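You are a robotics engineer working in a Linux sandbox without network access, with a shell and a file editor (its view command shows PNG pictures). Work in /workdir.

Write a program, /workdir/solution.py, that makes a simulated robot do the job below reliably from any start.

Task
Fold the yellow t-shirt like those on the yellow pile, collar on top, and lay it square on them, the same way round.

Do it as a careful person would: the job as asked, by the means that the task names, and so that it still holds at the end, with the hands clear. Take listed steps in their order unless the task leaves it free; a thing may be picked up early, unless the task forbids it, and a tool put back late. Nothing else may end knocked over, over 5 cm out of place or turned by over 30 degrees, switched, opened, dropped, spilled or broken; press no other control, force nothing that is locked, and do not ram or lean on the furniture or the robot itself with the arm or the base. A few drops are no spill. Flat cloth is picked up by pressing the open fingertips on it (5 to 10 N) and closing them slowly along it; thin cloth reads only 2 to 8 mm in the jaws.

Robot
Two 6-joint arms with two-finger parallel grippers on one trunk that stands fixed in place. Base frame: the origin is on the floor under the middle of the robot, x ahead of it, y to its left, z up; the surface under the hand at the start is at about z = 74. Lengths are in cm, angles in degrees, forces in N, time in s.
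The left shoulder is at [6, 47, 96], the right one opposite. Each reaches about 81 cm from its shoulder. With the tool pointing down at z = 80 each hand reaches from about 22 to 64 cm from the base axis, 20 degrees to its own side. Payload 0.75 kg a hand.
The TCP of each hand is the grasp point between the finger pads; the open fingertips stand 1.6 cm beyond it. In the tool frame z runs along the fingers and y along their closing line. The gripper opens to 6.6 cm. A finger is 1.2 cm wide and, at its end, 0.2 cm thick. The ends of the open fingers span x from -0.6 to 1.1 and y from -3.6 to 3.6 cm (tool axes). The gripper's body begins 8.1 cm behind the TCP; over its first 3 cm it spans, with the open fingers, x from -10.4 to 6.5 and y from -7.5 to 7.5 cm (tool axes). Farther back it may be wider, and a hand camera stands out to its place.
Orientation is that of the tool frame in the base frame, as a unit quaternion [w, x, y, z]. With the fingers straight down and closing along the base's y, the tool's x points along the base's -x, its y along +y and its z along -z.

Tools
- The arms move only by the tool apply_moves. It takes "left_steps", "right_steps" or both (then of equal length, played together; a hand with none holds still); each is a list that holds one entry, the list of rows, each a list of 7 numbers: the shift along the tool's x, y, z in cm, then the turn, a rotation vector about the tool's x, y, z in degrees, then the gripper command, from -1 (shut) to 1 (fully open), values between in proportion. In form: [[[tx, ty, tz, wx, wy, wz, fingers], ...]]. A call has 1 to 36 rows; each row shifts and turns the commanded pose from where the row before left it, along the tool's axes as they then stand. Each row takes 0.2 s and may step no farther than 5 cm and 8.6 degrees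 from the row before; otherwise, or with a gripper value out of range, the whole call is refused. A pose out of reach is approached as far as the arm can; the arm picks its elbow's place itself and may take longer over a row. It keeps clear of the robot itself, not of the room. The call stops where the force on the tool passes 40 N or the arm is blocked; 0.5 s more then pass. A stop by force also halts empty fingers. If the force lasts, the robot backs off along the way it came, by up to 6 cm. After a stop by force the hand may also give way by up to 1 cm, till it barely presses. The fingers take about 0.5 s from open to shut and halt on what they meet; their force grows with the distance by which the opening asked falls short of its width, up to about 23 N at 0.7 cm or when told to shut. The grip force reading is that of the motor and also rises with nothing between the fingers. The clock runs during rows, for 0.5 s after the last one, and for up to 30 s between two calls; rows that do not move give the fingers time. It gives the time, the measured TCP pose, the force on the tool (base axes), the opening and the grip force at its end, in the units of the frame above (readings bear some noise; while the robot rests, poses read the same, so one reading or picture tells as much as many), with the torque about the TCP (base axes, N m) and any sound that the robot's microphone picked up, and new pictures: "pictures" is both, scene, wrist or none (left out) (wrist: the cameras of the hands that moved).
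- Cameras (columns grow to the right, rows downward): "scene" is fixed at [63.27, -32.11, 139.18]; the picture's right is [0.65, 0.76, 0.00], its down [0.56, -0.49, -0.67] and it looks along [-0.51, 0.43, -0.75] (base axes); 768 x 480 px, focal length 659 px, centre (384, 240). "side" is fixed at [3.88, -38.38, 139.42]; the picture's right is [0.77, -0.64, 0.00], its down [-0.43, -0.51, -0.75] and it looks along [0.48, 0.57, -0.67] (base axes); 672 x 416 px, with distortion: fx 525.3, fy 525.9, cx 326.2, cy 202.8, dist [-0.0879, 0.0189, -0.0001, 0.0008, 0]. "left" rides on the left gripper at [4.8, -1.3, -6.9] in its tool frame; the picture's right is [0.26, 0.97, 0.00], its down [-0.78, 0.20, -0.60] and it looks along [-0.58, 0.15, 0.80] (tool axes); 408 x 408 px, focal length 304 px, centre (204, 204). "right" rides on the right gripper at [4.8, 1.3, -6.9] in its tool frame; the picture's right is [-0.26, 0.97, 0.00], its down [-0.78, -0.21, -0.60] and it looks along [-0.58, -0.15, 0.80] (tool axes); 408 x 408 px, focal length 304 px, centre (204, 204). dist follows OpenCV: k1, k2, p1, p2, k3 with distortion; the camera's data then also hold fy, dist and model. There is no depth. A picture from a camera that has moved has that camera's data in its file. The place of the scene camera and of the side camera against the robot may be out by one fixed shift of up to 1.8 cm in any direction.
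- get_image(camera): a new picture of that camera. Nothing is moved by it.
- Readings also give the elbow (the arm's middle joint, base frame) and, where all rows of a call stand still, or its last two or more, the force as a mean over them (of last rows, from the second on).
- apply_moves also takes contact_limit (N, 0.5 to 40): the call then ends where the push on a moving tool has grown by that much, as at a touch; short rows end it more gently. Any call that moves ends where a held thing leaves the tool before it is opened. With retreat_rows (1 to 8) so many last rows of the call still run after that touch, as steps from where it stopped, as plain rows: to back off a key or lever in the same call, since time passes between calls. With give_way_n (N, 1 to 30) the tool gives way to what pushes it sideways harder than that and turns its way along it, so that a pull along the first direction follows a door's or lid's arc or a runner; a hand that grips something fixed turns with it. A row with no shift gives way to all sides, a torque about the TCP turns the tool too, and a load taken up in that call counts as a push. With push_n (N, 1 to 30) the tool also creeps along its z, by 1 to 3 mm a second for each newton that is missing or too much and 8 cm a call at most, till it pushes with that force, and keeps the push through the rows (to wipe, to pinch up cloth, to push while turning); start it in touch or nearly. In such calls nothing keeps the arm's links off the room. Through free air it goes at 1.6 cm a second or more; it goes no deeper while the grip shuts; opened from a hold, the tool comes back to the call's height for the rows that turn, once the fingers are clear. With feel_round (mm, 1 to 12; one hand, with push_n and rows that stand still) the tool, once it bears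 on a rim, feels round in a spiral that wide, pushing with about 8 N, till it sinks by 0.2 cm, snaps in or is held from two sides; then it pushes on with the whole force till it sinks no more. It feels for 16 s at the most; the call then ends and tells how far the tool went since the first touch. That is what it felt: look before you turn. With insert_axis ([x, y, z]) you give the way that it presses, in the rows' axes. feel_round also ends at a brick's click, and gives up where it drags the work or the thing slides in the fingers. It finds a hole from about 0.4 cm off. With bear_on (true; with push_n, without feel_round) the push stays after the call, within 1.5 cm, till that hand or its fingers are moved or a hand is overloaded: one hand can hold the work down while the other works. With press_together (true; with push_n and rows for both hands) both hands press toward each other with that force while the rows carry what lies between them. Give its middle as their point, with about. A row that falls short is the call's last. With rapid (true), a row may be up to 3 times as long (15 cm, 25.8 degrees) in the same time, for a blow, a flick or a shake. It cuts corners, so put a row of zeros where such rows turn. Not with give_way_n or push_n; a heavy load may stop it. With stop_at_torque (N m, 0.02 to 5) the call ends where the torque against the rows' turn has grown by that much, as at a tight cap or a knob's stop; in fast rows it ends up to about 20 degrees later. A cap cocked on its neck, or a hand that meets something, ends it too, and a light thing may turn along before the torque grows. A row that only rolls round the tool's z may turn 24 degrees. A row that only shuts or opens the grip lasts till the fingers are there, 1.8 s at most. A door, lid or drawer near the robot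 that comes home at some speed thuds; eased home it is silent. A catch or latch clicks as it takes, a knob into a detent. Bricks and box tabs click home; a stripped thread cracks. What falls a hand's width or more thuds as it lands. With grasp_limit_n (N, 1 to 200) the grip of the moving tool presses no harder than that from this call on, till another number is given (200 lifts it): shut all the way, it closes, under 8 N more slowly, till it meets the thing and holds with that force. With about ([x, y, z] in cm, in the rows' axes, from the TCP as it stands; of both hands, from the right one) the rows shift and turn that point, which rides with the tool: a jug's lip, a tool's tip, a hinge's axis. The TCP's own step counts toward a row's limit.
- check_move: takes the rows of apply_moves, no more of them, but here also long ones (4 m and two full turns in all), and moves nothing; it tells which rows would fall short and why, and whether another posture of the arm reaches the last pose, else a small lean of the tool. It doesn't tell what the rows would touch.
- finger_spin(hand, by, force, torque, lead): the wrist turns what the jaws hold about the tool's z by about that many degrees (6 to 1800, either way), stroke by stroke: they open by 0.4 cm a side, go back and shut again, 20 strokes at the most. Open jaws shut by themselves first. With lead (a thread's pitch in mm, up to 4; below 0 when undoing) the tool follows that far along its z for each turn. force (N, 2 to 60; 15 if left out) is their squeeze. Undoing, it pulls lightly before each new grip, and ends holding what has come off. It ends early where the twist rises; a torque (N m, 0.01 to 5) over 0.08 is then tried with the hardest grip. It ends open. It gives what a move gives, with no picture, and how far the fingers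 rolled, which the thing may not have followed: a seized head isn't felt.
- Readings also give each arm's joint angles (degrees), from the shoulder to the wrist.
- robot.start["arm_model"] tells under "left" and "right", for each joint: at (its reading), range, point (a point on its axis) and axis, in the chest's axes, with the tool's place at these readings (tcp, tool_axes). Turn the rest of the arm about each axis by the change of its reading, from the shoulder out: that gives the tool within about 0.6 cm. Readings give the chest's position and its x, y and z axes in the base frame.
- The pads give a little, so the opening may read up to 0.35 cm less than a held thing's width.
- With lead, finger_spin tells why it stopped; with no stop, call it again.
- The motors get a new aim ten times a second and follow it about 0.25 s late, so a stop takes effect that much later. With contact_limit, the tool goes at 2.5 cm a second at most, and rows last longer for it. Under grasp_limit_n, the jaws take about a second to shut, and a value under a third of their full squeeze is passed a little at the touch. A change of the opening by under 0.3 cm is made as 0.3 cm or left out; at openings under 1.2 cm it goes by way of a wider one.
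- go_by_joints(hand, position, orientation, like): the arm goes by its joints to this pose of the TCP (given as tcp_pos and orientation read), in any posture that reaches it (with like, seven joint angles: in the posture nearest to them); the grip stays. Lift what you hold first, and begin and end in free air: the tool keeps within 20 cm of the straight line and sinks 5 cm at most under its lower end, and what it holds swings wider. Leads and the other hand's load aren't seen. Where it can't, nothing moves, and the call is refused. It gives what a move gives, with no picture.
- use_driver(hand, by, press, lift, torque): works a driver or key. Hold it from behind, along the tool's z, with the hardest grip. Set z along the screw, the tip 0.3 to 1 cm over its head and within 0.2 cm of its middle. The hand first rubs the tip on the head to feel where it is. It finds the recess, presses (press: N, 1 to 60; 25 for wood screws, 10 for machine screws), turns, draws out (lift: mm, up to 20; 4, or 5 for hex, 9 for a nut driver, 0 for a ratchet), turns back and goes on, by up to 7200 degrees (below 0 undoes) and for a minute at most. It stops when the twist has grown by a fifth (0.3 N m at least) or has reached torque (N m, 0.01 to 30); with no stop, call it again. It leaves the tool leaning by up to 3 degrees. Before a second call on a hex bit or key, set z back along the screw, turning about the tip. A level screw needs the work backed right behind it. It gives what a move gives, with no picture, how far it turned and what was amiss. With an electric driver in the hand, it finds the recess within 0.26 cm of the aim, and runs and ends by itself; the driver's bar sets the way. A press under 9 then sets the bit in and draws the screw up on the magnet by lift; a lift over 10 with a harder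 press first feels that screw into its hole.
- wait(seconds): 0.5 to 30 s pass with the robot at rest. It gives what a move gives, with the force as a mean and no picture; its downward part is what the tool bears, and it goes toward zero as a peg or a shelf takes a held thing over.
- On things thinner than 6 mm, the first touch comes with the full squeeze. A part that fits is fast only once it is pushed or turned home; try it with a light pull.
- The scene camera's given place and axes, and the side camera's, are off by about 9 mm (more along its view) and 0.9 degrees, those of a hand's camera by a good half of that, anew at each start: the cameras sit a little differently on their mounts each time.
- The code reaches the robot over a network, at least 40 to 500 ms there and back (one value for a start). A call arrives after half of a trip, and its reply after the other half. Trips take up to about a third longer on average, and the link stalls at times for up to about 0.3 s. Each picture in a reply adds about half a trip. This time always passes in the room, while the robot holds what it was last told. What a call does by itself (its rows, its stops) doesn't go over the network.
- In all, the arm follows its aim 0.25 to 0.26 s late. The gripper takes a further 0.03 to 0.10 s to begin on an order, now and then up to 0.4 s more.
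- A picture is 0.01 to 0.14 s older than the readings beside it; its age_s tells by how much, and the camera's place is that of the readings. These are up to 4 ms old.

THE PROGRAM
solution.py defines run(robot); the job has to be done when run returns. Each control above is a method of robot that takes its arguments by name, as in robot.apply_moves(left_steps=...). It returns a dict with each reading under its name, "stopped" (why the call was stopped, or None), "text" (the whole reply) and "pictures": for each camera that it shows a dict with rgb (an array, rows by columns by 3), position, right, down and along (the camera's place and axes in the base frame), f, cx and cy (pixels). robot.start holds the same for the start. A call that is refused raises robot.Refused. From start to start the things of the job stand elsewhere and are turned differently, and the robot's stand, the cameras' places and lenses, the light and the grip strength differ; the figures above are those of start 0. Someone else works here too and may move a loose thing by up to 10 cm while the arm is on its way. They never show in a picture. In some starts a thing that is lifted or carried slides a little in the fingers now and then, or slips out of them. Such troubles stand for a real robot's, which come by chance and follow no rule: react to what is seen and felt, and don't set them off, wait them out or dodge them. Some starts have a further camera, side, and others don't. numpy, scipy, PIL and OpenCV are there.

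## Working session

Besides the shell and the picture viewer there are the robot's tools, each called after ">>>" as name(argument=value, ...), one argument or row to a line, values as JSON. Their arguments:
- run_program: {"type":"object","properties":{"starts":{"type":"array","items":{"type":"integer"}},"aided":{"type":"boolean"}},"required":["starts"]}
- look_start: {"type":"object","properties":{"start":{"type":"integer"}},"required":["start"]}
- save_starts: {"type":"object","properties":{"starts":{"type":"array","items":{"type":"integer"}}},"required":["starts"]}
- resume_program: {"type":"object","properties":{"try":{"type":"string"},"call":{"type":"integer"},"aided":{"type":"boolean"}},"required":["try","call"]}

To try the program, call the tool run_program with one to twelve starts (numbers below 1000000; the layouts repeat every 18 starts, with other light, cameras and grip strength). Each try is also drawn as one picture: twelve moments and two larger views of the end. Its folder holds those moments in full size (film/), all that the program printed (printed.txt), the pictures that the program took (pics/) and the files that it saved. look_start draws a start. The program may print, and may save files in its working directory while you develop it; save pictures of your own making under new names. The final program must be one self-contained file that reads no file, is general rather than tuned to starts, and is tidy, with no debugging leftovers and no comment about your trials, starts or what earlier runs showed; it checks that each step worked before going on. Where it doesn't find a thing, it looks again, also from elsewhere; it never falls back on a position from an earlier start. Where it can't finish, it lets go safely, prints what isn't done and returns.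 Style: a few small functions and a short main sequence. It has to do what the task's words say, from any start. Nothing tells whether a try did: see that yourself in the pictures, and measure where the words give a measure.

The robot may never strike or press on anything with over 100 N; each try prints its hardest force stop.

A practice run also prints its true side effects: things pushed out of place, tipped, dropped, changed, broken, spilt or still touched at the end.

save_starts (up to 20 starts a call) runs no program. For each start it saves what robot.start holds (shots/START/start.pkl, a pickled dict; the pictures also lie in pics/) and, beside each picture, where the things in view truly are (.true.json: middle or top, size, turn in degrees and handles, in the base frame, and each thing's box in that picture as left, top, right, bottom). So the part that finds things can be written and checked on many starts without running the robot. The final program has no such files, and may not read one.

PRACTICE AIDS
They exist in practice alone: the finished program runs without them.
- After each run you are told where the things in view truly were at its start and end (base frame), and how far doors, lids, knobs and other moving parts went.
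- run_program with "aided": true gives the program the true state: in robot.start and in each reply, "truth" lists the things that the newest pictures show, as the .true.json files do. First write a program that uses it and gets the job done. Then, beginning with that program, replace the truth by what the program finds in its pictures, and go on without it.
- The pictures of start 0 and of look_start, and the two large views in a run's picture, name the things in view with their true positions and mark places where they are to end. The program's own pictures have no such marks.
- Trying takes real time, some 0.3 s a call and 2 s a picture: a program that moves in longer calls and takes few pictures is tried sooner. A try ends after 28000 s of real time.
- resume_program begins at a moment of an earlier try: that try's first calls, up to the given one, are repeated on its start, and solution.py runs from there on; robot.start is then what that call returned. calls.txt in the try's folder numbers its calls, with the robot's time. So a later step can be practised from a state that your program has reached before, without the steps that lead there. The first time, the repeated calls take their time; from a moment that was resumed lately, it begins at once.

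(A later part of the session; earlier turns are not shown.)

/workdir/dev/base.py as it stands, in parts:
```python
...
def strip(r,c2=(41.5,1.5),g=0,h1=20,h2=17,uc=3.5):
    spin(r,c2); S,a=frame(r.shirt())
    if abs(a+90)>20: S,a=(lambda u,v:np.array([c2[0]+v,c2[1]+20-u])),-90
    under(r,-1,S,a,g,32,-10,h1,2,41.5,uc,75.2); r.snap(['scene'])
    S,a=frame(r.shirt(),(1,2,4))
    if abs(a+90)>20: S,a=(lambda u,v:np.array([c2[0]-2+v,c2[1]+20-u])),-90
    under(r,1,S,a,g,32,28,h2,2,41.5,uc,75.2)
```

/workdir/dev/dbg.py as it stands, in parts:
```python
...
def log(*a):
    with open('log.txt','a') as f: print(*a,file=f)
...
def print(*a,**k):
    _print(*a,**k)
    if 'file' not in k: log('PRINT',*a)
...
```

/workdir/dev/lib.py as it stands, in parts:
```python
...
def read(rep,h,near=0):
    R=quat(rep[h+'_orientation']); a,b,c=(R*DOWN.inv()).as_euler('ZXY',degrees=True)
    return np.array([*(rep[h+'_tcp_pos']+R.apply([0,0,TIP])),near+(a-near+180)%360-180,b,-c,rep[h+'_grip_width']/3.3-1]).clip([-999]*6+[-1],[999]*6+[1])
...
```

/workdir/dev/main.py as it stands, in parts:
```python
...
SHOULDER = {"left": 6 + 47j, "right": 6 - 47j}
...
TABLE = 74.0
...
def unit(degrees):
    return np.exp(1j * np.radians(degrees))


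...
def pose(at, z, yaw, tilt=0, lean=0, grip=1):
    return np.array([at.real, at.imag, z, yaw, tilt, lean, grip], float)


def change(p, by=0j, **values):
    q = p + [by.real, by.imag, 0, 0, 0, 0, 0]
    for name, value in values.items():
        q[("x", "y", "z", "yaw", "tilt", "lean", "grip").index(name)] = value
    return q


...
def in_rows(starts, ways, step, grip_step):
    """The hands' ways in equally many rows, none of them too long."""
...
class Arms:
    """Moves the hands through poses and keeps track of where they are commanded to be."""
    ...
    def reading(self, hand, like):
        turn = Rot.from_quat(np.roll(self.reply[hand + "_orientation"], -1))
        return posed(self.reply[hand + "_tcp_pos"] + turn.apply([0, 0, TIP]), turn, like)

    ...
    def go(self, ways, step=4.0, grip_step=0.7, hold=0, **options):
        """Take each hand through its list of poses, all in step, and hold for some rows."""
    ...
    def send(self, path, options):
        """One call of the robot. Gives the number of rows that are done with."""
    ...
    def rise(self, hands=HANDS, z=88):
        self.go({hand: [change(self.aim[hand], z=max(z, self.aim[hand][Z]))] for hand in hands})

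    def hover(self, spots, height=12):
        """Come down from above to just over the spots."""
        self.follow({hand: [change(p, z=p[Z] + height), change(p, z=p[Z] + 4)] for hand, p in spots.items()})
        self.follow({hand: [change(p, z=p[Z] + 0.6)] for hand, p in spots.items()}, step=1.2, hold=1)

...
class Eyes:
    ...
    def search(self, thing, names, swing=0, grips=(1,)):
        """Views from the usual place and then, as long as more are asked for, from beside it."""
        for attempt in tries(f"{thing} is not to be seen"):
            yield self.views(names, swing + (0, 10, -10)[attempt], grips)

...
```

```bash
cd /workdir && for s in 66 61; do echo == $s; grep "fold_side\|pinch\|PINCH\|FIT\|PROF" runs/029_start$s/log.txt | sed -n 4,40p | cut -c1-190 | grep -v "hover" | head -32; done
```

```text
== 66
 14 fold_side/pinch/shut_on t=44 l [ 37.6  17.6  74.9 -84.6   0.1  -6.4   0. ] off [ 0.3 -0.2 -0.7  0.1  0.5  0.5] F [-4.1  3.1 13.9] w 3.31 
 14 fold_side/pinch/shut_on t=44 r [ 38.7 -18.7  74.9  92.7   1.   -7.7   0. ] off [ 0.5  0.3 -0.7 -0.1 -0.7  0.5] F [-0.6 -1.2 14.2] w 3.25 
 15 fold_side/pinch/shut_on t=47 l [ 37.9  17.5  74.2 -84.4   0.6  -5.8  -1. ] off [ 0.  -0.1  0.  -0.2  0.1  0.2] F [-1.5  1.1  8.6] w 0.32 
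 15 fold_side/pinch/shut_on t=47 r [ 39.2 -18.4  74.2  92.7   0.2  -7.2  -1. ] off [-0.1  0.   0.  -0.2 -0.1 -0.1] F [ 0.   0.4 12.4] w 0.35 
PINCH {'l': 0.32, 'r': 0.35}
 16 fold_sides/fold_side t=54 l [ 36.1  18.   75.3 -84.   13.2  -6.1  -1. ] off [-0.3  0.1 -0.4 -0.3  0.  -0.6] F [-3.2  2.2  1. ] w 0.29 
 16 fold_sides/fold_side t=54 r [ 37.2 -19.3  75.3  92.2 -12.8  -8.1  -1. ] off [-0.5 -0.  -0.3  0.4  0.3 -0.3] F [-1.6 -0.8  1.8] w 0.32 
 17 fold_sides/fold_side/release t=56 l [ 36.1  18.   86.  -85.2  -0.2  -6.2   0. ] off [-0.5  0.4 -1.6  0.2 -1.2 -1.9] F [ 0.5  0.3 -3. ] w 3.39 
 17 fold_sides/fold_side/release t=56 r [ 37.2 -19.3  86.   93.3   1.2  -7.4   0. ] off [-0.6 -0.4 -1.5  0.3  1.5 -1.2] F [-0.4  0.9 -2.6] w 3.33 
 19 fold_sides/cloth/views t=60 l [ 28.  24. 115. -92.  11.  -8.   1.] off [ 0.1 -0.3 -1.2  0.2 -1.2 -1.3] F [ 0.7 -1.6 -1.7] w 6.61 
 19 fold_sides/cloth/views t=60 r [ 28. -24. 115.  92. -11.  -8.   1.] off [ 0.2  0.1 -1.   0.3  1.3 -1.2] F [ 1.3  0.8 -1.3] w 6.58 
LOOK 4 call 19 fold_sides/cloth [('neck', [41.0, 22.3, 74.2], 'own', [[44.2, -21.1, 74.2], [59.5, -19.1, 74.2], [66.4, 15.2, 74.3], [49.7, 12.5, 74.1]], 'cor', [[59.5, -19.1, 74.2], [66.4, 1
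PROF 47.6+21.8j -90.0 u -1.5 42.2 lo [-12.1 -12.1 -11.8 -12.1 -11.8 -11.8 -11.6 -11.1] hi [10.7 18.2 15.4  9.7  9.9 10.2 10.7 -1.3]
FIT fold_sides/locate_by_half 40.0+21.8j -87.0 misfit 0.86 from 39.9+21.9j -86.6
 22 fold_side/pinch/shut_on t=68 l [ 50.3  18.6  74.9 -84.2   1.2  17.    0. ] off [ 0.  -0.  -0.1  0.1  0.1 -0.2] F [-2.   1.9  9.1] w 3.28 
 22 fold_side/pinch/shut_on t=68 r [ 50.5 -17.8  74.9  92.3  -0.1  16.4   0. ] off [-0.1 -0.  -0.1 -0.   0.3  0.2] F [-2.4 -1.7  9.2] w 3.28 
 23 fold_side/pinch/shut_on t=72 l [ 50.3  18.6  74.8 -84.1   1.4  16.8  -1. ] off [ 0.1 -0.  -0.   0.2  0.1  0.3] F [-0.4  1.1  9. ] w 0.32 
 23 fold_side/pinch/shut_on t=72 r [ 50.3 -17.8  74.8  92.2   0.2  16.6  -1. ] off [ 0.1  0.1  0.   0.1 -0.2  0.2] F [-0.4 -1.1  9.3] w 0.32 
PINCH {'l': 0.32, 'r': 0.32}
 24 fold_sides/fold_side t=78 l [ 51.8  19.2  75.3 -84.2 -12.7  30.2  -1. ] off [-0.2 -0.2 -0.2  0.4 -1.3 -0. ] F [ 0.1  0.3 11.8] w 0.32 
 24 fold_sides/fold_side t=78 r [ 52.  -18.2  75.3  92.8  13.4  30.7  -1. ] off [-0.2  0.2 -0.1 -0.4  1.   0.1] F [ 1.5 -0.3 12.3] w 0.29 
 25 fold_sides/fold_side/release t=81 l [ 51.8  19.2  86.  -84.    1.1  30.7   0. ] off [-0.3  0.2 -1.9 -0.3 -2.  -1.3] F [ 5.6 -1.7 -1.8] w 3.36 
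 25 fold_sides/fold_side/release t=81 r [ 52.  -18.2  86.   92.4  -0.5  30.6   0. ] off [-0.5 -0.2 -2.1  0.1  2.1 -1. ] F [ 5.8  1.6 -1.2] w 3.39 
 27 fold_sides/cloth/views t=86 l [ 28.  24. 115. -92.  11.  -8.   1.] off [ 0.1 -0.2 -1.1 -0.4 -1.3 -1.3] F [ 0.2 -0.3 -1.7] w 6.58 
 27 fold_sides/cloth/views t=86 r [ 28. -24. 115.  92. -11.  -8.   1.] off [ 0.   0.3 -1.2  0.5  0.9 -1.3] F [ 1.   1.2 -1.6] w 6.58 
LOOK 5 call 27 fold_sides/cloth [('neck', [42.7, 22.0, 74.2], 'own', [[44.8, -21.1, 74.2], [44.5, -19.7, 74.9], [39.0, 14.2, 74.5], [43.2, 12.7, 75.3]], 'cor', [[52.2, -19.6, 75.2], [51.2, 2
PROF 44.3+21.5j -90.0 u -1.5 42.2 lo [-8.1 -7.6 -7.3 -7.1 -6.8 -6.6 -6.3 -6.3] hi [7.2 6.9 6.9 7.2 6.9 7.2 7.2 2.9]
PROF 67.8+0.5j 180.0 u -1.5 40.8 lo [-7.5 -7.3 -7.3 -7.5 -7.5 -7.  -7.   0. ] hi [7.5 7.  6.7 7.  7.  7.2 7.5 0. ]
PROF 78.5+0.1j 180.0 u -1.5 40.0 lo [-8.4 -7.7 -7.4 -6.7 -6.7 -6.7 -6.7  0. ] hi [5.1 6.8 6.8 7.1 7.1 7.6 7.8 0. ]
== 61
 14 fold_side/pinch/shut_on t=42 l [ 38.1  17.4  74.9 -85.6   0.2 -10.3   0. ] off [ 0.4 -0.3 -0.5 -0.4  0.3  0.4] F [-4.4  3.5 14.9] w 3.35 
 14 fold_side/pinch/shut_on t=42 r [ 38.7 -18.7  74.9  96.9  -4.  -12.6   0. ] off [ 0.3  0.6 -0.6 -0.2 -0.6  0.7] F [-4.6 -1.9 15. ] w 3.34 
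 15 fold_side/pinch/shut_on t=45 l [ 38.4  17.1  74.4 -86.    0.5  -9.9  -1. ] off [ 0.1 -0.1  0.   0.3  0.1  0.1] F [-1.8 -0.1  7.1] w 0.31 
 15 fold_side/pinch/shut_on t=45 r [ 39.  -18.1  74.3  96.8  -4.6 -11.9  -1. ] off [ 0.1 -0.   0.1  0.2 -0.2 -0.1] F [-2.4 -1.9  7.9] w 0.33 
PINCH {'l': 0.31, 'r': 0.33}
 16 fold_sides/fold_side t=51 l [ 36.6  17.8  75.3 -85.6  14.3  -9.9  -1. ] off [-0.4 -0.3 -0.3 -0.5  0.1  0.2] F [-1.5  0.3  1.1] w 0.3 
 16 fold_sides/fold_side t=51 r [ 37.2 -19.3  75.3  98.1 -17.6 -11.8  -1. ] off [-0.5  0.  -0.3  0.8  0.5 -0. ] F [-1.4 -0.1  1.9] w 0.3 
 17 fold_sides/fold_side/release t=54 l [ 36.6  17.8  86.  -85.6   0.3 -10.3   0. ] off [-0.7  0.4 -1.5  0.1 -0.7 -1.5] F [-0.3 -0.3 -2.4] w 3.3 
 17 fold_sides/fold_side/release t=54 r [ 37.2 -19.3  86.   95.7  -4.7 -13.2   0. ] off [-0.5 -0.6 -1.7  0.3  1.4 -1.5] F [-0.5  0.2 -2.3] w 3.3 
 19 fold_sides/cloth/views t=58 l [ 28.  24. 115. -92.  11.  -8.   1.] off [ 0.2 -0.2 -1.2 -0.  -0.9 -1. ] F [ 0.3 -0.6 -2.4] w 6.6 
 19 fold_sides/cloth/views t=58 r [ 28. -24. 115.  92. -11.  -8.   1.] off [-0.1  0.2 -1.1  0.3  1.3 -1.4] F [-0.6 -0.3 -3.5] w 6.59 
LOOK 4 call 19 fold_sides/cloth [('neck', [41.5, 21.7, 74.2], 'own', [[42.6, -21.4, 74.2], [59.4, -20.2, 74.2], [66.5, 14.2, 74.1], [50.1, 10.7, 74.1]], 'cor', [[59.4, -20.2, 74.2], [66.5, 1
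PROF 47.3+21.5j -90.0 u -1.5 41.8 lo [-12.  -12.  -12.3 -12.3 -12.3 -12.3 -12.  -11.8] hi [12.2 19.2 11.2 10.5 10.7 11.  11.  -3. ]
FIT fold_sides/locate_by_half 40.7+21.9j -87.7 misfit 1.18 from 40.6+22.3j -87.3
 22 fold_side/pinch/shut_on t=65 l [ 51.   18.3  74.9 -86.1  -0.6  13.8   0. ] off [-0.   0.  -0.6  0.3 -0.2  0. ] F [-4.3  2.6  9.5] w 3.34 
 22 fold_side/pinch/shut_on t=65 r [ 50.6 -17.9  74.9  95.4  -3.5   9.6   0. ] off [ 0.2 -0.1 -0.9 -0.2 -0.2  0.2] F [-3.5 -2.9 11.6] w 3.24 
 23 fold_side/pinch/shut_on t=69 l [ 51.   18.3  74.3 -85.8  -0.8  13.8  -1. ] off [ 0.2 -0.1  0.  -0.3  0.3  0.3] F [-2.2  0.9  9.1] w 0.29 
 23 fold_side/pinch/shut_on t=69 r [ 50.8 -17.9  74.   95.1  -3.7   9.7  -1. ] off [ 0.   0.   0.  -0.1 -0.1  0.1] F [2.4 0.6 8.4] w 0.35 
PINCH {'l': 0.29, 'r': 0.35}
 24 fold_sides/fold_side t=75 l [ 52.5  18.8  75.3 -86.2 -15.1  27.4  -1. ] off [-0.4  0.2 -0.3  0.5 -1.  -0.4] F [-0.9 -0.5  2.9] w 0.27 
 24 fold_sides/fold_side t=75 r [ 52.1 -18.3  75.3  93.2  11.1  22.6  -1. ] off [-0.4 -0.1 -0.7 -0.2  1.  -0.3] F [2.3 0.3 1.1] w 0.33 
 25 fold_sides/fold_side/release t=78 l [ 52.5  18.8  86.  -86.3  -1.1  27.8   0. ] off [-0.2  0.1 -2.   0.2 -1.9 -1.1] F [ 5.1 -1.7 -1.9] w 3.37 
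 25 fold_sides/fold_side/release t=78 r [ 52.1 -18.3  86.   94.   -3.1  22.6   0. ] off [-0.3 -0.3 -2.   0.3  2.3 -0.7] F [ 5.9  2.4 -1.4] w 3.28 
 27 fold_sides/cloth/views t=82 l [ 28.  24. 115. -92.  11.  -8.   1.] off [-0.1 -0.1 -1.2 -0.3 -1.  -1.2] F [ 0.2 -0.7 -1.7] w 6.57 
 27 fold_sides/cloth/views t=82 r [ 28. -24. 115.  92. -11.  -8.   1.] off [ 0.5  0.1 -0.9  0.4  1.4 -1.2] F [ 0.2 -0.5 -2.1] w 6.6 
LOOK 5 call 27 fold_sides/cloth [('neck', [43.9, 21.6, 74.2], 'own', [[43.9, -21.4, 74.2], [48.9, -20.2, 74.1], [45.9, 13.1, 75.9], [45.0, 11.3, 75.4]], 'cor', [[54.0, -20.1, 74.1], [52.4, 2
PROF 45.4+21.2j -90.0 u -1.5 41.8 lo [-8.9 -8.6 -8.4 -8.4 -8.1 -8.1 -8.1 -7.4] hi [ 7.4  7.6  8.1  8.6  8.9  8.9  8.9 -1.6]
PROF 69.0+0.7j 180.0 u -1.5 41.8 lo [-7.  -8.5 -8.5 -8.5 -8.3 -8.  -7.8 -4.8] hi [ 7.   7.5  7.5  7.7  8.5  8.7  9.  -1.3]
PROF 79.2+0.1j 180.0 u -1.5 41.0 lo [-8.7 -8.4 -8.2 -8.7 -8.2 -7.9 -7.7  0. ] hi [6.6 7.8 7.8 8.3 8.6 9.1 9.1 0. ]
```

```bash
cd /workdir && cat > /tmp/wreg.py <<'E'
import re,glob,numpy as np
R=[]
for f in sorted(glob.glob('/workdir/runs/02[469]_start*/log.txt')):
    L=open(f).read().split('\n'); prof=[]; spots=[]; st=False; tr=[]
    for i,l in enumerate(L):
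        if l.startswith('LOOK'): st='fold_sides' in l[:60]
        if l.startswith('PROF') and st:
            o=complex(l.split()[1]); lo=np.array(re.search(r'lo \[([^\]]*)',l)[1].split(),float); hi=np.array(re.search(r'hi \[([^\]]*)',l)[1].split(),float); prof.append((o,lo,hi))
        if 'fold_side/pinch/shut_on' in l and len(prof)==1:
            v=np.array(re.search(r'\[([^\]]*)',l)[1].split(),float); spots.append((l.split()[3],v))
    if len(prof)!=2: continue
    (o,lo,hi),(o2,lo2,hi2)=prof
    sl=[v for h,v in spots if h=='l'][0]; sr=[v for h,v in spots if h=='r'][0]
    dl=sl[0]-(o.real+lo[:2].mean()); dr=sr[0]-(o.real+lo[5:7].mean()); w=hi2-lo2
    R.append((int(f.split('/')[3][:3]),dl,w[:2].mean(),dr,w[5:7].mean(),w[3]))
R=np.array(R)
for run in (24,26,29):
    r=R[R[:,0]==run]; print(run,len(r),'mean',r.mean(0).round(2),'sd',r.std(0).round(2))
for a,b in((1,2),(3,4)):
    p=np.polyfit(R[:,a],R[:,b],1); print(p,np.std(R[:,b]),np.std(R[:,b]-np.polyval(p,R[:,a])))
print(R[R[:,0]==29].round(1))
E
python3 /tmp/wreg.py
```

```text
24 12 mean [24.   15.91 16.23 14.82 16.33 16.2 ] sd [0.   0.43 0.61 0.62 0.83 0.77]
26 12 mean [26.   15.44 16.22 14.6  16.16 16.12] sd [0.   0.36 0.49 0.57 0.74 0.68]
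29 12 mean [29.   15.28 15.92 14.54 15.9  15.79] sd [0.   0.39 0.68 0.67 0.91 0.74]
[0.51216709 8.16086927] 0.6163788116947021 0.565716931829848
[ 0.31934822 11.45032995] 0.8465024264730087 0.8221336084385797
[[29.  15.1 16.7 14.2 16.6 16.3]
 [29.  15.8 16.4 14.4 16.2 15.8]
 [29.  14.8 16.1 15.8 16.4 16. ]
 [29.  15.1 14.8 14.  15.  14.7]
 [29.  16.  16.  14.5 15.8 16. ]
 [29.  15.7 16.2 15.5 17.  17. ]
 [29.  15.  16.  13.8 15.8 15.7]
 [29.  15.5 16.8 14.2 16.2 16.5]
 [29.  14.8 14.9 14.6 13.6 14.3]
 [29.  15.1 14.8 15.7 15.4 15. ]
 [29.  15.  16.5 14.  15.6 16. ]
 [29.  15.7 15.8 13.9 17.1 16.2]]
```

```bash
cd /workdir && cat > dev/pins.py <<'E'
# first-try crest pinches: press reading, closing drift and result
import re,glob,sys,numpy as np
np.set_printoptions(precision=2,suppress=True,linewidth=200)
def arr(s): return [np.array(x.split(),float) for x in re.findall(r'\[([^\]]*)\]',s)]
R=[]
for run in sys.argv[1].split(','):
  for f in sorted(glob.glob(f'/workdir/runs/{run}_start*/log.txt'),key=lambda f:int(re.search(r'start(\d+)',f)[1])):
    L=open(f).read().split('\n'); stage=0; strip=None; i=0; seen=set()
    for i,l in enumerate(L):
        if l.startswith('STRIP'): p=l.split(); strip=(complex(p[1]),np.exp(1j*np.radians(float(p[2]))),float(p[6])); key=i
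        if 'take/pinch/shut_on' in l and key not in seen:
            seen.add(key); blk=L[i:i+4]
            for k in (0,1):
                w,o,F=arr(blk[k])[:3]; w2,o2,F2=arr(blk[k+2])[:3]; wd=float(re.search(r' w ([\d.]+)',blk[k+2])[1])
                loc=(complex(*(w2[:2]+o2[:2]))-strip[0])/strip[1]
                R.append((int(run),int(re.search(r'start(\d+)',f)[1]),int(w[0]>53),k,wd,F[2],F2[2],strip[2]/2-abs(loc.imag),w[5],w[4],o[4],o[4]+o2[4],w[2]+o[2],o2[2],o[0],o2[0],o[1]*(1-2*k),o2[1]*(1-2*k)))
R=np.array(R); names='run start drag right width Fz1 Fz2 inset lean tilt dtilt1 dtilt z dz2 dx1 dx2 dy1 dy2'.split()
np.save('/tmp/pins.npy',R)
for d in (0,1):
  for run in np.unique(R[:,0]):
    for k in (0,1):
        r=R[(R[:,2]==d)&(R[:,0]==run)&(R[:,3]==k)]; print('drag' if d else 'tuck',int(run),'lr'[k],np.round(np.minimum(r[:,4],.7)*100).astype(int),' '.join(f'{n}={v:.1f}' for n,v in list(zip(names,r.mean(0)))[5:9]))
  r=R[R[:,2]==d]; y=np.minimum(r[:,4],.65)
  print('  corr',' '.join(f'{n}={np.corrcoef(r[:,j],y)[0,1]:.2f}' for j,n in enumerate(names) if j>4))
E
python3 dev/pins.py 024,026,029
```

```text
tuck 24 l [55 36 62 44 67 70 54 44 57 70 42 67] Fz1=10.5 Fz2=9.9 inset=1.9 lean=26.5
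tuck 24 r [70 64 62 48 60 70 65 63 68 70 65 62] Fz1=10.5 Fz2=9.6 inset=2.0 lean=25.6
tuck 26 l [64 63 64 61 54 28 61 57 60 70 70 67] Fz1=9.9 Fz2=9.3 inset=2.1 lean=25.0
tuck 26 r [43 43 64 67 42 45 59 43 55 70 70 28] Fz1=10.3 Fz2=9.3 inset=2.0 lean=24.7
tuck 29 l [48 67 61 16 33 29 60 40 23 40 43 43] Fz1=10.8 Fz2=10.1 inset=1.5 lean=26.8
tuck 29 r [31 29 38 70 51 39 60 50 20 61 30 43] Fz1=11.2 Fz2=10.2 inset=1.5 lean=25.9
  corr Fz1=-0.25 Fz2=-0.37 inset=0.51 lean=-0.12 tilt=0.14 dtilt1=0.05 dtilt=-0.06 z=-0.00 dz2=0.18 dx1=0.12 dx2=-0.16 dy1=-0.48 dy2=-0.44
drag 24 l [59 58 33 29 58 33 33 31 22 23 64 30 67] Fz1=9.5 Fz2=10.8 inset=2.5 lean=37.3
drag 24 r [59 36 34 18 34 20 35 68 22 65 63 35 37] Fz1=7.5 Fz2=10.6 inset=3.4 lean=35.8
drag 26 l [22 31 25 20 35 15  0 68 40 38 70 28] Fz1=9.1 Fz2=11.2 inset=2.2 lean=37.2
drag 26 r [31 22 45 17 32 65 34 65 45 58 59 20] Fz1=7.3 Fz2=10.9 inset=3.7 lean=37.4
drag 29 l [29 70 29 22 15 69 19 25 20 68 61 34 32] Fz1=10.3 Fz2=10.1 inset=2.0 lean=37.1
drag 29 r [62 29 19  0 66 70 36  5 26 58 66 62 64] Fz1=9.6 Fz2=9.7 inset=2.9 lean=39.4
  corr Fz1=0.05 Fz2=-0.31 inset=0.04 lean=0.11 tilt=-0.12 dtilt1=0.02 dtilt=-0.09 z=0.08 dz2=0.05 dx1=-0.05 dx2=0.07 dy1=-0.12 dy2=0.04
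```

```bash
cd /workdir && for s in 57 63 56; do echo == $s; awk '/lay_on_pile\/pile/{f=1} f' runs/029_start$s/log.txt | grep -v "LOOK\|PROF\|LIMIT" | head -24 | cut -c1-175 | sed 's/take\/pinch\///; s/  */ /g'; done
```

```text
== 57
101 lay_on_pile/pile/views t=269 l [ 28. 24. 115. -92. 11. -8. -1.] off [-0.1 -0.1 -0.8 -0.9 -0.7 -1.7] F [-0.2 -0.3 1.6] w 0.0 
101 lay_on_pile/pile/views t=269 r [ 28. -24. 115. 92. -11. -8. -1.] off [ 0.3 0.1 -0.7 0.1 0.6 -0.2] F [ 0.1 0. -2. ] w 0.0 
102 lay_on_pile/pile/views t=272 l [ 28. 24. 115. -92. 11. -8. 1.] off [-0. -0.2 -0.9 -0.9 -0.6 -1.5] F [ 0.5 -1. 0.1] w 6.6 
102 lay_on_pile/pile/views t=272 r [ 28. -24. 115. 92. -11. -8. 1.] off [ 0.3 0.1 -0.6 0.1 0.6 -0. ] F [0.7 1.3 0.3] w 6.6 
PILE 0.53 30.9+0.4j 2.1
STRIP 77.8+0.2j -0.1 L 31.8 w 14.9
103 hover t=276 l [ 57.3 6. 79. -66.5 -1.7 36.7 0. ] off [-0.4 0.3 -1.3 -0.6 0.1 -1.3] F [1.1 0.6 0.6] w 3.32 
103 hover t=276 r [57.3 -5.6 79. 66.6 5.7 45.4 0. ] off [-0. 0.4 -0. 0.6 0.3 0.3] F [-1.7 -0.6 0.7] w 3.32 
104 hover t=277 l [ 57.3 6. 75.6 -66.3 -1.6 36.6 0. ] off [-0.3 0.2 -0.2 -0. -0.2 -0.4] F [-5.4 3.5 11.9] w 3.36 
104 hover t=277 r [57.3 -5.6 75.6 66.4 5.7 45.4 0. ] off [-0. 0.3 0.1 0.6 0.5 0.1] F [-4.5 -3.8 4.9] w 3.32 
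105 shut_on t=279 l [ 57.3 6. 75.6 -66.3 -1.6 36.6 0. ] off [-0.2 0.2 -0.2 -0.1 -0.2 -0.2] F [-3.4 2.1 9.5] w 3.28 
105 shut_on t=279 r [57.3 -5.6 75.6 66.4 5.7 45.4 0. ] off [0.3 0.6 0. 0.5 0. 1. ] F [-4.5 -2.7 10.3] w 3.3 
106 shut_on t=282 l [ 57.1 6.2 75.4 -66.4 -1.8 36.4 -1. ] off [ 0. -0.3 0. -0. 0.4 0.3] F [ 0.9 -1. 11.2] w 0.22 
106 shut_on t=282 r [57.6 -4.9 75.6 67. 5.7 46.4 -1. ] off [ 0.4 0.2 -0. -0.6 -0.2 0.9] F [-1.7 -2.3 10. ] w 0.0 
PINCH {'l': 0.22, 'r': 0.0}
107 drag_onto/take/pinch t=284 l [ 57.1 6. 78. -66.5 -1.5 36.7 -0.2] off [-0.4 0.7 -2.6 -0.1 -0.7 -2.2] F [ 4.4 -2.7 0.8] w 2.66 
107 drag_onto/take/pinch t=284 r [57.9 -4.8 78.2 66.4 5.5 47.3 -0.2] off [-0.8 -0.1 -2.5 0.3 0.8 -2.2] F [ 4.5 3.4 -0.3] w 2.62 
108 hover t=285 l [ 57.3 5.5 79. -66.4 -1.8 38.3 0.3] off [-0.6 1. -3.4 -0.1 -0.9 -3.2] F [ 4.7 -2. -3.3] w 4.26 
108 hover t=285 r [57.3 -4.5 79. 66.8 5.8 49.2 0.3] off [-0.9 -0.4 -3.1 0.3 1.2 -2.9] F [ 6.2 4.2 -0.4] w 4.32 
109 hover t=286 l [ 57.3 5.5 75.6 -66.3 -1.7 38.2 0.3] off [-0. 0.5 -0.2 0.1 -0.5 -0.8] F [-4.6 3.4 10.1] w 4.28 
109 hover t=286 r [57.3 -4.5 75.6 66.6 5.8 49.2 0.3] off [-0.2 0.1 0.1 0.7 -0.1 -0.3] F [-4.5 -3.6 12.6] w 4.28 
110 shut_on t=288 l [ 57.3 5.5 75.6 -66.3 -1.7 38.2 0.3] off [ 0.1 0.4 -0.2 0.3 -0.4 -0.3] F [-3.8 2.7 11.7] w 4.28 
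110 shut_on t=288 r [57.3 -4.5 75.6 66.6 5.8 49.2 0.3] off [-0.2 0.1 0.1 0.7 -0.1 -0.3] F [-3.3 -2.3 11.8] w 4.28 
111 shut_on t=296 l [ 57.4 5.9 75.4 -65.9 -2.1 37.9 -1. ] off [ 0.1 -0.4 0. -0.2 0.7 0.5] F [-1.9 2.3 12.8] w 0.66 
== 63
 96 lay_on_pile/pile/views t=252 l [ 28. 24. 115. -92. 11. -8. -1.] off [ 0.3 0.1 -0.5 -0.6 -0.9 -1.3] F [0.7 0.4 1.7] w 0.0 
 96 lay_on_pile/pile/views t=252 r [ 28. -24. 115. 92. -11. -8. -1.] off [-0.3 0.3 -0.4 0.4 0.2 -0.5] F [-1.3 0. -1.1] w 0.0 
 97 lay_on_pile/pile/views t=255 l [ 28. 24. 115. -92. 11. -8. 1.] off [ 0.3 0. -0.5 -0.8 -0.9 -1.3] F [ 0. -0.8 0.7] w 6.6 
 97 lay_on_pile/pile/views t=255 r [ 28. -24. 115. 92. -11. -8. 1.] off [-0.3 0.3 -0.4 0.4 0.2 -0.3] F [-0.1 -0.8 -2.2] w 6.6 
PILE 0.60 32.5-0.3j 1.8
STRIP 77.2+1.2j 0.7 L 29.8 w 16.3
 98 hover t=258 l [ 56.7 7. 79. -74.1 3.4 28.3 0. ] off [-0.1 0.2 -1. -0.6 -0.3 -1.3] F [1.1 0.6 1. ] w 3.3 
 98 hover t=258 r [56.8 -5.1 79. 70.4 -1.6 36.4 0. ] off [-0.6 0.7 0.1 0.7 -0.2 0.1] F [1.8 0.8 1.7] w 3.33 
 99 hover t=260 l [ 56.7 7. 75.6 -74.4 3.3 28.4 0. ] off [-0.2 0.3 -1. -0.3 -0.4 -1.2] F [-1.4 0.4 3.3] w 3.3 
 99 hover t=260 r [56.8 -5.1 75.6 70.5 -1.6 36.4 0. ] off [-0.9 0.6 -0.4 0.8 0.3 -0.4] F [-4.1 -3.4 1.4] w 3.33 
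100 shut_on t=262 l [ 56.7 7. 75.6 -74.4 3.3 28.4 0. ] off [ 0. 0.2 -1.4 0.3 -0.4 -0.5] F [-4.2 2.9 10. ] w 3.3 
100 shut_on t=262 r [56.8 -5.1 75.6 70.5 -1.6 36.4 0. ] off [-0.3 1. -0.9 0.2 0.2 0.7] F [-5.8 -3.9 9.2] w 3.35 
101 shut_on t=265 l [ 56.7 7.2 74.2 -74. 2.8 27.9 -1. ] off [ 0.2 -0.1 -0.2 -0.2 0.6 0.5] F [-3. 1.2 11.1] w 0.25 
101 shut_on t=265 r [56.5 -4. 74.7 70.7 -1.3 37.1 -1. ] off [ 0.5 0.2 -0.2 -0.1 -0.6 0.6] F [-5.6 -2.8 10.7] w 0.05 
PINCH {'l': 0.25, 'r': 0.05}
102 drag_onto/take/pinch t=267 r [56.9 -3.8 77.1 70.6 -1.9 37.7 -0.2] off [-0.6 -0.4 -2.5 0.3 0.9 -1.6] F [ 6.3 3.9 -0.8] w 2.62 
103 hover t=268 r [56.8 -4. 79. 70.4 -1.5 40. 0.3] off [-1. -0.4 -3.3 0.8 1.4 -2.6] F [ 5.7 4.2 -3.1] w 4.33 
104 hover t=269 r [56.8 -4. 75.6 70.5 -1.5 40. 0.3] off [-0.6 -0.3 -1. 0.4 0.5 -1. ] F [-5.2 -3.6 6. ] w 4.33 
105 shut_on t=271 r [56.8 -4. 75.6 70.5 -1.5 40. 0.3] off [-0.2 -0.1 -1.1 0.1 0.2 -0.2] F [-5.4 -3.7 11.7] w 4.33 
106 shut_on t=275 r [56.6 -4.1 74.5 70.7 -1.3 39.8 -1. ] off [ 0.4 0.1 0. -0. -0.4 0.4] F [-0.9 -1.6 12. ] w 0.47 
PINCH {'r': 0.47}
107 lay_on_pile/drag_onto t=278 l [ 51.8 7.3 84. -75.1 18.6 27.8 -1. ] off [-0.7 0.2 -2.6 -1.3 -1.7 -2. ] F [ 4.4 -3.9 -1.7] w 0.25 
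107 lay_on_pile/drag_onto t=278 r [ 51.9 -4.4 84. 70.8 -16.7 31.4 -1. ] off [-0.9 -0.2 -3.1 1.4 1.4 -2.6] F [ 4.1 5.6 -2.4] w 0.42 
108 lay_on_pile/drag_onto t=282 l [ 29.4 5.6 85.2 -74.4 3.9 29.6 -1. ] off [-0.1 0.6 -1.2 -0.4 -0.3 -1.7] F [ 2.1 -3.9 -0.8] w 0.25 
== 56
 76 lay_on_pile/pile/views t=204 l [ 28. 24. 115. -92. 11. -8. -1.] off [-0.1 -0.1 -0.9 -0.3 -0.8 -1.2] F [ 0.5 -1. 0.4] w 0.0 
 76 lay_on_pile/pile/views t=204 r [ 28. -24. 115. 92. -11. -8. -1.] off [-0.1 0.3 -0.6 0.9 0.4 -0.8] F [-0.2 0.2 -1.8] w 0.0 
 77 lay_on_pile/pile/views t=206 l [ 28. 24. 115. -92. 11. -8. 1.] off [-0.1 -0.1 -0.9 -0.3 -0.8 -1.2] F [0.4 0.4 0.4] w 6.59 
 77 lay_on_pile/pile/views t=206 r [ 28. -24. 115. 92. -11. -8. 1.] off [-0.1 0.4 -0.6 0.9 0.5 -0.7] F [ 0.2 0.4 -0.6] w 6.59 
PILE 0.54 31.7-0.7j 0.7
STRIP 78.0+0.9j 1.5 L 30.8 w 15.8
 78 hover t=210 l [ 57.3 6.1 79. -65.6 -1.1 34.3 0. ] off [-0.4 0.3 -1. -0. -0.1 -1. ] F [ 1.7 -0.6 2.1] w 3.3 
 78 hover t=210 r [57.6 -5.5 79. 72.1 -0.7 41.9 0. ] off [-0.6 0.8 -0.3 1.2 0.3 -0.6] F [-1.5 0. 1.7] w 3.3 
 79 hover t=212 l [ 57.3 6.1 75.6 -65.5 -1.1 34.2 0. ] off [-0.4 0.2 -0.4 -0. -0.3 -0.3] F [-4.5 4. 8.9] w 3.3 
 79 hover t=212 r [57.6 -5.5 75.6 72.3 -0.6 42. 0. ] off [-0.7 0.8 -0.3 0.9 0.2 -0.7] F [-4.3 -2.3 1.3] w 3.3 
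 80 shut_on t=214 l [ 57.3 6.1 75.6 -65.5 -1.1 34.2 0. ] off [-0.2 0.1 -0.5 0.1 -0.2 -0.1] F [-6.1 4.5 11. ] w 3.3 
 80 shut_on t=214 r [57.6 -5.5 75.6 72.3 -0.6 42. 0. ] off [-0.2 1.1 -1.2 0.4 0.2 0.2] F [-5.7 -3.3 7.6] w 3.3 
 81 shut_on t=217 l [ 57.1 6.2 75.1 -65.4 -1.2 34.1 -1. ] off [ 0.2 -0.1 -0. 0.2 0.2 0.4] F [-1.7 1.1 10. ] w 0.29 
 81 shut_on t=217 r [57.4 -4.4 74.4 72.7 -0.4 42.2 -1. ] off [ 0.4 0.1 -0.1 -0.1 -0.5 0.9] F [-3.9 -2.6 10.9] w 0.19 
PINCH {'l': 0.29, 'r': 0.19}
 82 drag_onto/take/pinch t=218 r [57.9 -4.2 76.9 72.6 -0.8 43.1 -0.2] off [-0.7 -0.4 -2.5 0.5 1.1 -1.5] F [6.1 2.8 0.2] w 2.67 
 83 hover t=220 r [57.6 -5. 79. 72.2 -0.6 43.6 0.3] off [-0.9 -0.4 -3.4 0.5 1.2 -2.3] F [ 5.3 3.9 -3.5] w 4.27 
 84 hover t=221 r [57.6 -5. 75.6 72.3 -0.5 43.7 0.3] off [-0.7 -0.2 -1.2 0.1 0.6 -1.2] F [-4.4 -2.3 5.3] w 4.29 
 85 shut_on t=223 r [57.6 -5. 75.6 72.3 -0.5 43.7 0.3] off [-0.4 0.1 -1.3 -0.3 0.7 -0.2] F [-4.5 -2.9 12. ] w 4.29 
 86 shut_on t=232 r [57.2 -4.8 74.3 72.1 0.1 43.5 -1. ] off [ 0.3 0.3 -0. 0.5 -0.7 0.5] F [-2.8 -0.9 12.5] w 0.61 
PINCH {'r': 0.61}
 87 lay_on_pile/drag_onto t=235 l [ 52.2 6.4 84.4 -65.4 13.6 33.9 -1. ] off [-0.8 0. -2.8 -1.4 -0.8 -2.6] F [ 5.7 -5.5 -1.6] w 0.26 
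 87 lay_on_pile/drag_onto t=235 r [ 52.5 -5.5 84.4 72. -16.4 29.9 -1. ] off [-0.9 -0.3 -3.2 1.2 1.6 -2.8] F [ 4.2 5.3 -2.3] w 0.48 
 88 lay_on_pile/drag_onto t=239 l [ 28.6 5.4 85.2 -66.4 -1.6 33.1 -1. ] off [-0.3 0.2 -1.1 -0.5 -0. -1.3] F [ 1.8 -4.9 0.2] w 0.24 
```

```bash
cd /workdir && diff <(sed -n '/^def push_pile/,/^class Pile/p' dev/main_026.py) <(sed -n '/^def push_pile/,/^class Pile/p' dev/main.py); grep -n "DRAG_OPENING\|RIDE" dev/main_02[1-6].py | grep "=" | cut -c1-170 | head; cat > /tmp/rd.py <<'E'
import re,glob,sys,numpy as np
def arr(s): return [np.array(x.split(),float) for x in re.findall(r'\[([^\]]*)\]',s)]
for run in ('026','029'):
    R=[]
    for f in glob.glob(f'/workdir/runs/{run}_start*/log.txt'):
        L=open(f).read().split('\n'); P=[i for i,l in enumerate(L) if l.startswith('PUSH')]
        for i in P:
            blk=[]
            for l in L[i+1:]:
                if 'push_pile' not in l: break
                if not l.startswith('LIMIT') and 'hover' not in l: blk.append(l)
            for l in blk[1:-1]:
                if 'ERR' in l: continue
                w,o,F=arr(l)[:3]; R.append((o[2],F[2],np.hypot(*F[:2]),w[5]))
    R=np.array(R); print(run,len(R)); print(np.percentile(R,[0,5,25,50,75,95,100],axis=0).round(1).T)
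E
python3 /tmp/rd.py; grep -h "ERR" runs/02[456]_start*/log.txt | grep push_pile | cut -c1-200
```

```text
12,13c12,13
<     for part in np.array_split(way[1:], 1 + len(way) // 6):  # in short calls the fingertips cannot creep up far
<         arms.follow({hand: [change(p, z=level) for p in part]}, step=PUSH_STEP, push_n=RIDE)
---
>     for part in np.array_split(way[1:], 1 + len(way) // 8):  # in short calls the fingertips cannot creep up far
>         arms.follow({hand: [change(p, z=level) for p in part]}, step=2, push_n=RIDE)
dev/main_021.py:603:DOCK_X, RIDE, LEAN_OUT, BACK_LEAN, PUSH_STEP, SAG = 31.5, 2, 6, 9, 1.5, 0.6
dev/main_021.py:605:TUCK, TUCK_END, DRAG_H, DRAG_OPENING, SPLAY, MIDDLE, END, BIAS = 9.5, -0.5, 11, 0, 20, 20, -9.2, 0.5
dev/main_021.py:777:    arms.go({hand: [arms.aim[hand]]}, hold=3, push_n=RIDE)
dev/main_021.py:779:    arms.follow({hand: [change(p, z=p[Z] + sunk) for p in way[1:]]}, step=PUSH_STEP, hold=1, push_n=RIDE)
dev/main_022.py:613:DOCK_X, RIDE, LEAN_OUT, BACK_LEAN, PUSH_STEP, SAG = 31.8, 2, 12, 13, 1.5, 0.6
dev/main_022.py:615:TUCK, TUCK_END, DRAG_H, DRAG_OPENING, SPLAY, MIDDLE, END, BIAS = 9.5, -0.5, 11, 0, 20, 20.5, -9.5, 1.0
dev/main_022.py:789:    arms.go({hand: [arms.aim[hand]]}, hold=3, push_n=RIDE)
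dev/main_022.py:791:    arms.follow({hand: [change(p, z=p[Z] + sunk) for p in way[1:]]}, step=PUSH_STEP, hold=1, push_n=RIDE)
dev/main_024.py:613:DOCK_X, RIDE, LEAN_OUT, BACK_LEAN, PUSH_STEP, SAG = 31.8, 2, 12, 13, 1.5, 0.6
dev/main_024.py:615:TUCK, TUCK_END, DRAG_OPENING, SPLAY, MIDDLE, END, BIAS = 9.5, -0.5, 0, 20, 20.5, -9.7, 0.7
026 211
[[-1.1 -0.4 -0.2 -0.1  0.1  0.4  0.7]
 [-3.3 -2.  -0.2  1.1  1.8  4.2 12.4]
 [ 0.5  2.4  3.4  4.4  5.6  7.3 10.8]
 [-4.7  1.8 10.8 13.5 14.7 17.  17.9]]
029 182
[[-0.5 -0.3 -0.2 -0.1  0.   0.5  0.7]
 [-3.3 -1.4  0.7  2.1  3.5  5.9  8.1]
 [ 0.7  2.4  3.9  4.9  6.3  8.6 11. ]
 [-0.5  2.5  7.6 12.9 14.6 16.5 18.3]]
 67 slide/push_pile/hover t=190 r [ 40.  -61.8  78.6  76.2  -1.3   3.6   1. ] off [ 0.9  3.2  5.  -0.3  1.5  1.6] F [ 0.4  0.4 -3.2] w 6.6 ERR stopped in row 3 (right hand): the force on the tool pass
113 put_pile_back/slide/push_pile t=304 l [ 25.3  11.3  75.2 -86.8  -1.   11.9   1. ] off [-0.2  0.6 -0.5 -0.3 -0.4 -0.8] F [-0.9 -1.1  1.4] w 6.6 ERR left hand out of reach, approached as far as the 
115 put_pile_back/slide/push_pile t=310 l [ 25.8  -9.5  74.9 -59.4  -1.3  11.    1. ] off [ -0.3  10.7  -0.1 -16.    0.5   0.5] F [0.8 6.5 0.8] w 6.6 ERR left hand out of reach, approached as far as t
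116 put_pile_back/slide/push_pile t=311 l [ 25.8  -9.5  74.9 -59.4  -1.3  11.    1. ] off [ -0.3  10.6  -0.1 -16.    0.5   0.6] F [0.8 6.8 2.2] w 6.6 ERR left hand out of reach, approached as far as t
117 put_pile_back/slide/push_pile t=312 l [ 25.8  -9.5  74.9 -59.4  -1.3  11.    1. ] off [ -0.3  10.6  -0.1 -16.    0.5   0.6] F [2.3 6.6 1.9] w 6.6 ERR left hand out of reach, approached as far as t
118 put_pile_back/slide/push_pile t=312 l [ 25.8  -9.5  74.9 -59.4  -1.3  11.    1. ] off [ -0.3  10.6  -0.1 -16.    0.5   0.6] F [1.3 6.  1.1] w 6.6 ERR left hand out of reach, approached as far as t
119 put_pile_back/slide/push_pile t=313 l [ 25.8  -9.5  74.9 -59.4  -1.3  11.    1. ] off [ -0.3  10.6  -0.1 -16.    0.5   0.6] F [2.3 5.9 1.2] w 6.6 ERR left hand out of reach, approached as far as t
120 put_pile_back/slide/push_pile t=314 l [ 25.8  -9.5  74.9 -59.4  -1.3  11.    1. ] off [ -0.3  10.5  -0.1 -16.    0.5   0.6] F [1.2 5.  1.7] w 6.6 ERR left hand out of reach, approached as far as t
121 put_pile_back/slide/push_pile t=315 l [ 25.8  -9.5  74.9 -59.4  -1.3  11.    1. ] off [ -0.3  10.5  -0.1 -16.    0.5   0.6] F [ 1.7  5.9 -0.2] w 6.6 ERR left hand out of reach, approached as far a
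122 put_pile_back/slide/push_pile t=316 l [ 25.8  -9.5  74.9 -59.4  -1.3  11.    1. ] off [ -0.3  10.5  -0.1 -16.    0.5   0.6] F [0.8 5.7 0.9] w 6.6 ERR left hand out of reach, approached as far as t
101 put_pile_back/slide/push_pile t=305 l [ 25.5  -6.6  75.  -63.9  -0.9  15.8   1. ] off [ -0.1  11.   -0.3 -14.7  -0.4  -0.5] F [-1.1  4.2  1.1] w 6.6 ERR left hand out of reach, approached as far a
102 put_pile_back/slide/push_pile t=307 l [ 25.5  -6.6  75.  -63.9  -0.9  15.8   1. ] off [  0.1   7.9  -0.2 -11.7   0.    0.3] F [0.6 7.3 1.8] w 6.6 ERR left hand out of reach, approached as far as t
103 put_pile_back/slide/push_pile t=308 l [ 25.5  -6.6  75.  -63.9  -0.9  15.8   1. ] off [  0.2   7.3  -0.2 -10.8  -0.    0.2] F [1.9 7.3 0.9] w 6.6 ERR left hand out of reach, approached as far as t
104 put_pile_back/slide/push_pile t=309 l [ 25.5  -6.6  75.  -63.9  -0.9  15.8   1. ] off [  0.2   7.1  -0.2 -10.6  -0.    0.2] F [1.5 7.1 3.3] w 6.6 ERR left hand out of reach, approached as far as t
105 put_pile_back/slide/push_pile t=310 l [ 25.5  -6.6  75.  -63.9  -0.9  15.8   1. ] off [  0.2   7.   -0.2 -10.7  -0.    0.4] F [ 0.4 -0.5  0.3] w 6.6 ERR stopped in row 1 (left hand): the arm was b
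 66 fetch_pile/slide/push_pile t=199 r [ 29.4 -20.2  74.4  86.8  -1.5  14.5   1. ] off [  2.9 -22.7  -0.2  10.   -0.1  -1.8] F [-0.5  0.1 -0.4] w 6.59 ERR stopped in row 4 (right hand): the force on t
 59 fetch_pile/slide/push_pile t=162 r [ 45.5 -35.3  74.1 106.7  -1.4   5.    1. ] off [-10.1 -21.6   0.  -50.9   0.4  -0.6] F [ 1.5 -0.8 -0.7] w 6.6 ERR stopped in row 4 (right hand): the force on th
 73 fetch_pile/slide/push_pile t=218 r [ 32.3 -37.7  74.6  94.8  -1.8  12.7   1. ] off [ 0.8 -5.7 -0.3 -1.8  0.4 -0.3] F [ 0.2 -0.1  0.1] w 6.58 ERR stopped in row 5 (right hand): the force on the too
 82 fetch_pile/slide/push_pile t=238 r [ 32.1 -28.8  74.6  94.2  -1.5   2.3   1. ] off [ 0.5 -2.7 -0.   0.2 -0.3 -0.2] F [ 2.2  1.2 -0.2] w 6.58 ERR stopped in row 6 (right hand): the force on the too
117 put_pile_back/slide/push_pile t=328 l [ 32.9   2.4  74.5 -88.1   3.3  16.3   1. ] off [-1.6  5.  -0.3  2.7 -0.9 -1.2] F [-0.1 -0.1  2.3] w 6.59 ERR stopped in row 8 (left hand): the force on the t
115 slide/push_pile/hover t=326 r [ 26.   -6.1  75.2 -71.6  -0.   13.6   1. ] off [-0.4 -0.3 -0.1  0.8 -0.9  0.6] F [-1.  -0.7  1.6] w 6.61 ERR right hand out of reach, approached as far as the arm ca
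117 put_pile_back/slide/push_pile t=328 r [ 26.   -6.1  75.2 -71.6  -0.   13.6   1. ] off [-0.2 -0.2 -0.4 -0.2  0.   0.3] F [-1.  -1.2  3.1] w 6.61 ERR right hand out of reach, approached as far as th
```

```bash
cd /workdir && cat > dev/probe30.py <<'E'

def run(robot):
    arms = Arms(robot); h='right'; d=unit(4)
    def trial(name, lean, step, **opt):
        way=[pose(SHOULDER[h]+d*r, TABLE+.6, 4, lean=lean) for r in np.arange(28,38.1,1.2)]
        arms.hover({h:way[0]}); arms.go({h:[arms.aim[h]]},hold=7,push_n=5)
        level=arms.aim[h][Z]+.25; t=arms.reply['time_s']; f0=arms.reply[h+'_contact_force'][2]; res='ok'
        path={h:[change(p,z=level+opt.pop('up',0)*0) for p in way[1:]]}
        try:
            if name=='tool':
                arms.send(in_rows(arms.aim,path,step,1),opt)
            else: arms.go(path,step=step,**opt)
        except Trouble as e: res=str(e)[:60]
        r=arms.reading(h,way[-1])
        print(name,lean,step,'f0 %.0f'%f0,'t %.1f'%(arms.reply['time_s']-t),'short %.1f'%(way[-1][X]-r[X]),'dz %.1f'%(r[Z]-level),res[:14],res[28:])
        arms.rise([h],z=82)
    arms.go({h:[pose(34-45j,95,4)]})
    for lean in (17,):
        trial('fast',lean,2,push_n=1.5)
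        trial('tool',lean,2,push_n=1.5)
        trial('slow',lean,.45,push_n=1.5)
        trial('limit',lean,2,push_n=1.5,contact_limit=20)
    trial('slow',10,.45,push_n=1.5)
    trial('limit',10,2,push_n=1.5,contact_limit=20)
E
cat dev/main.py dev/probe30.py > solution.py
```

```text
(no output)
```

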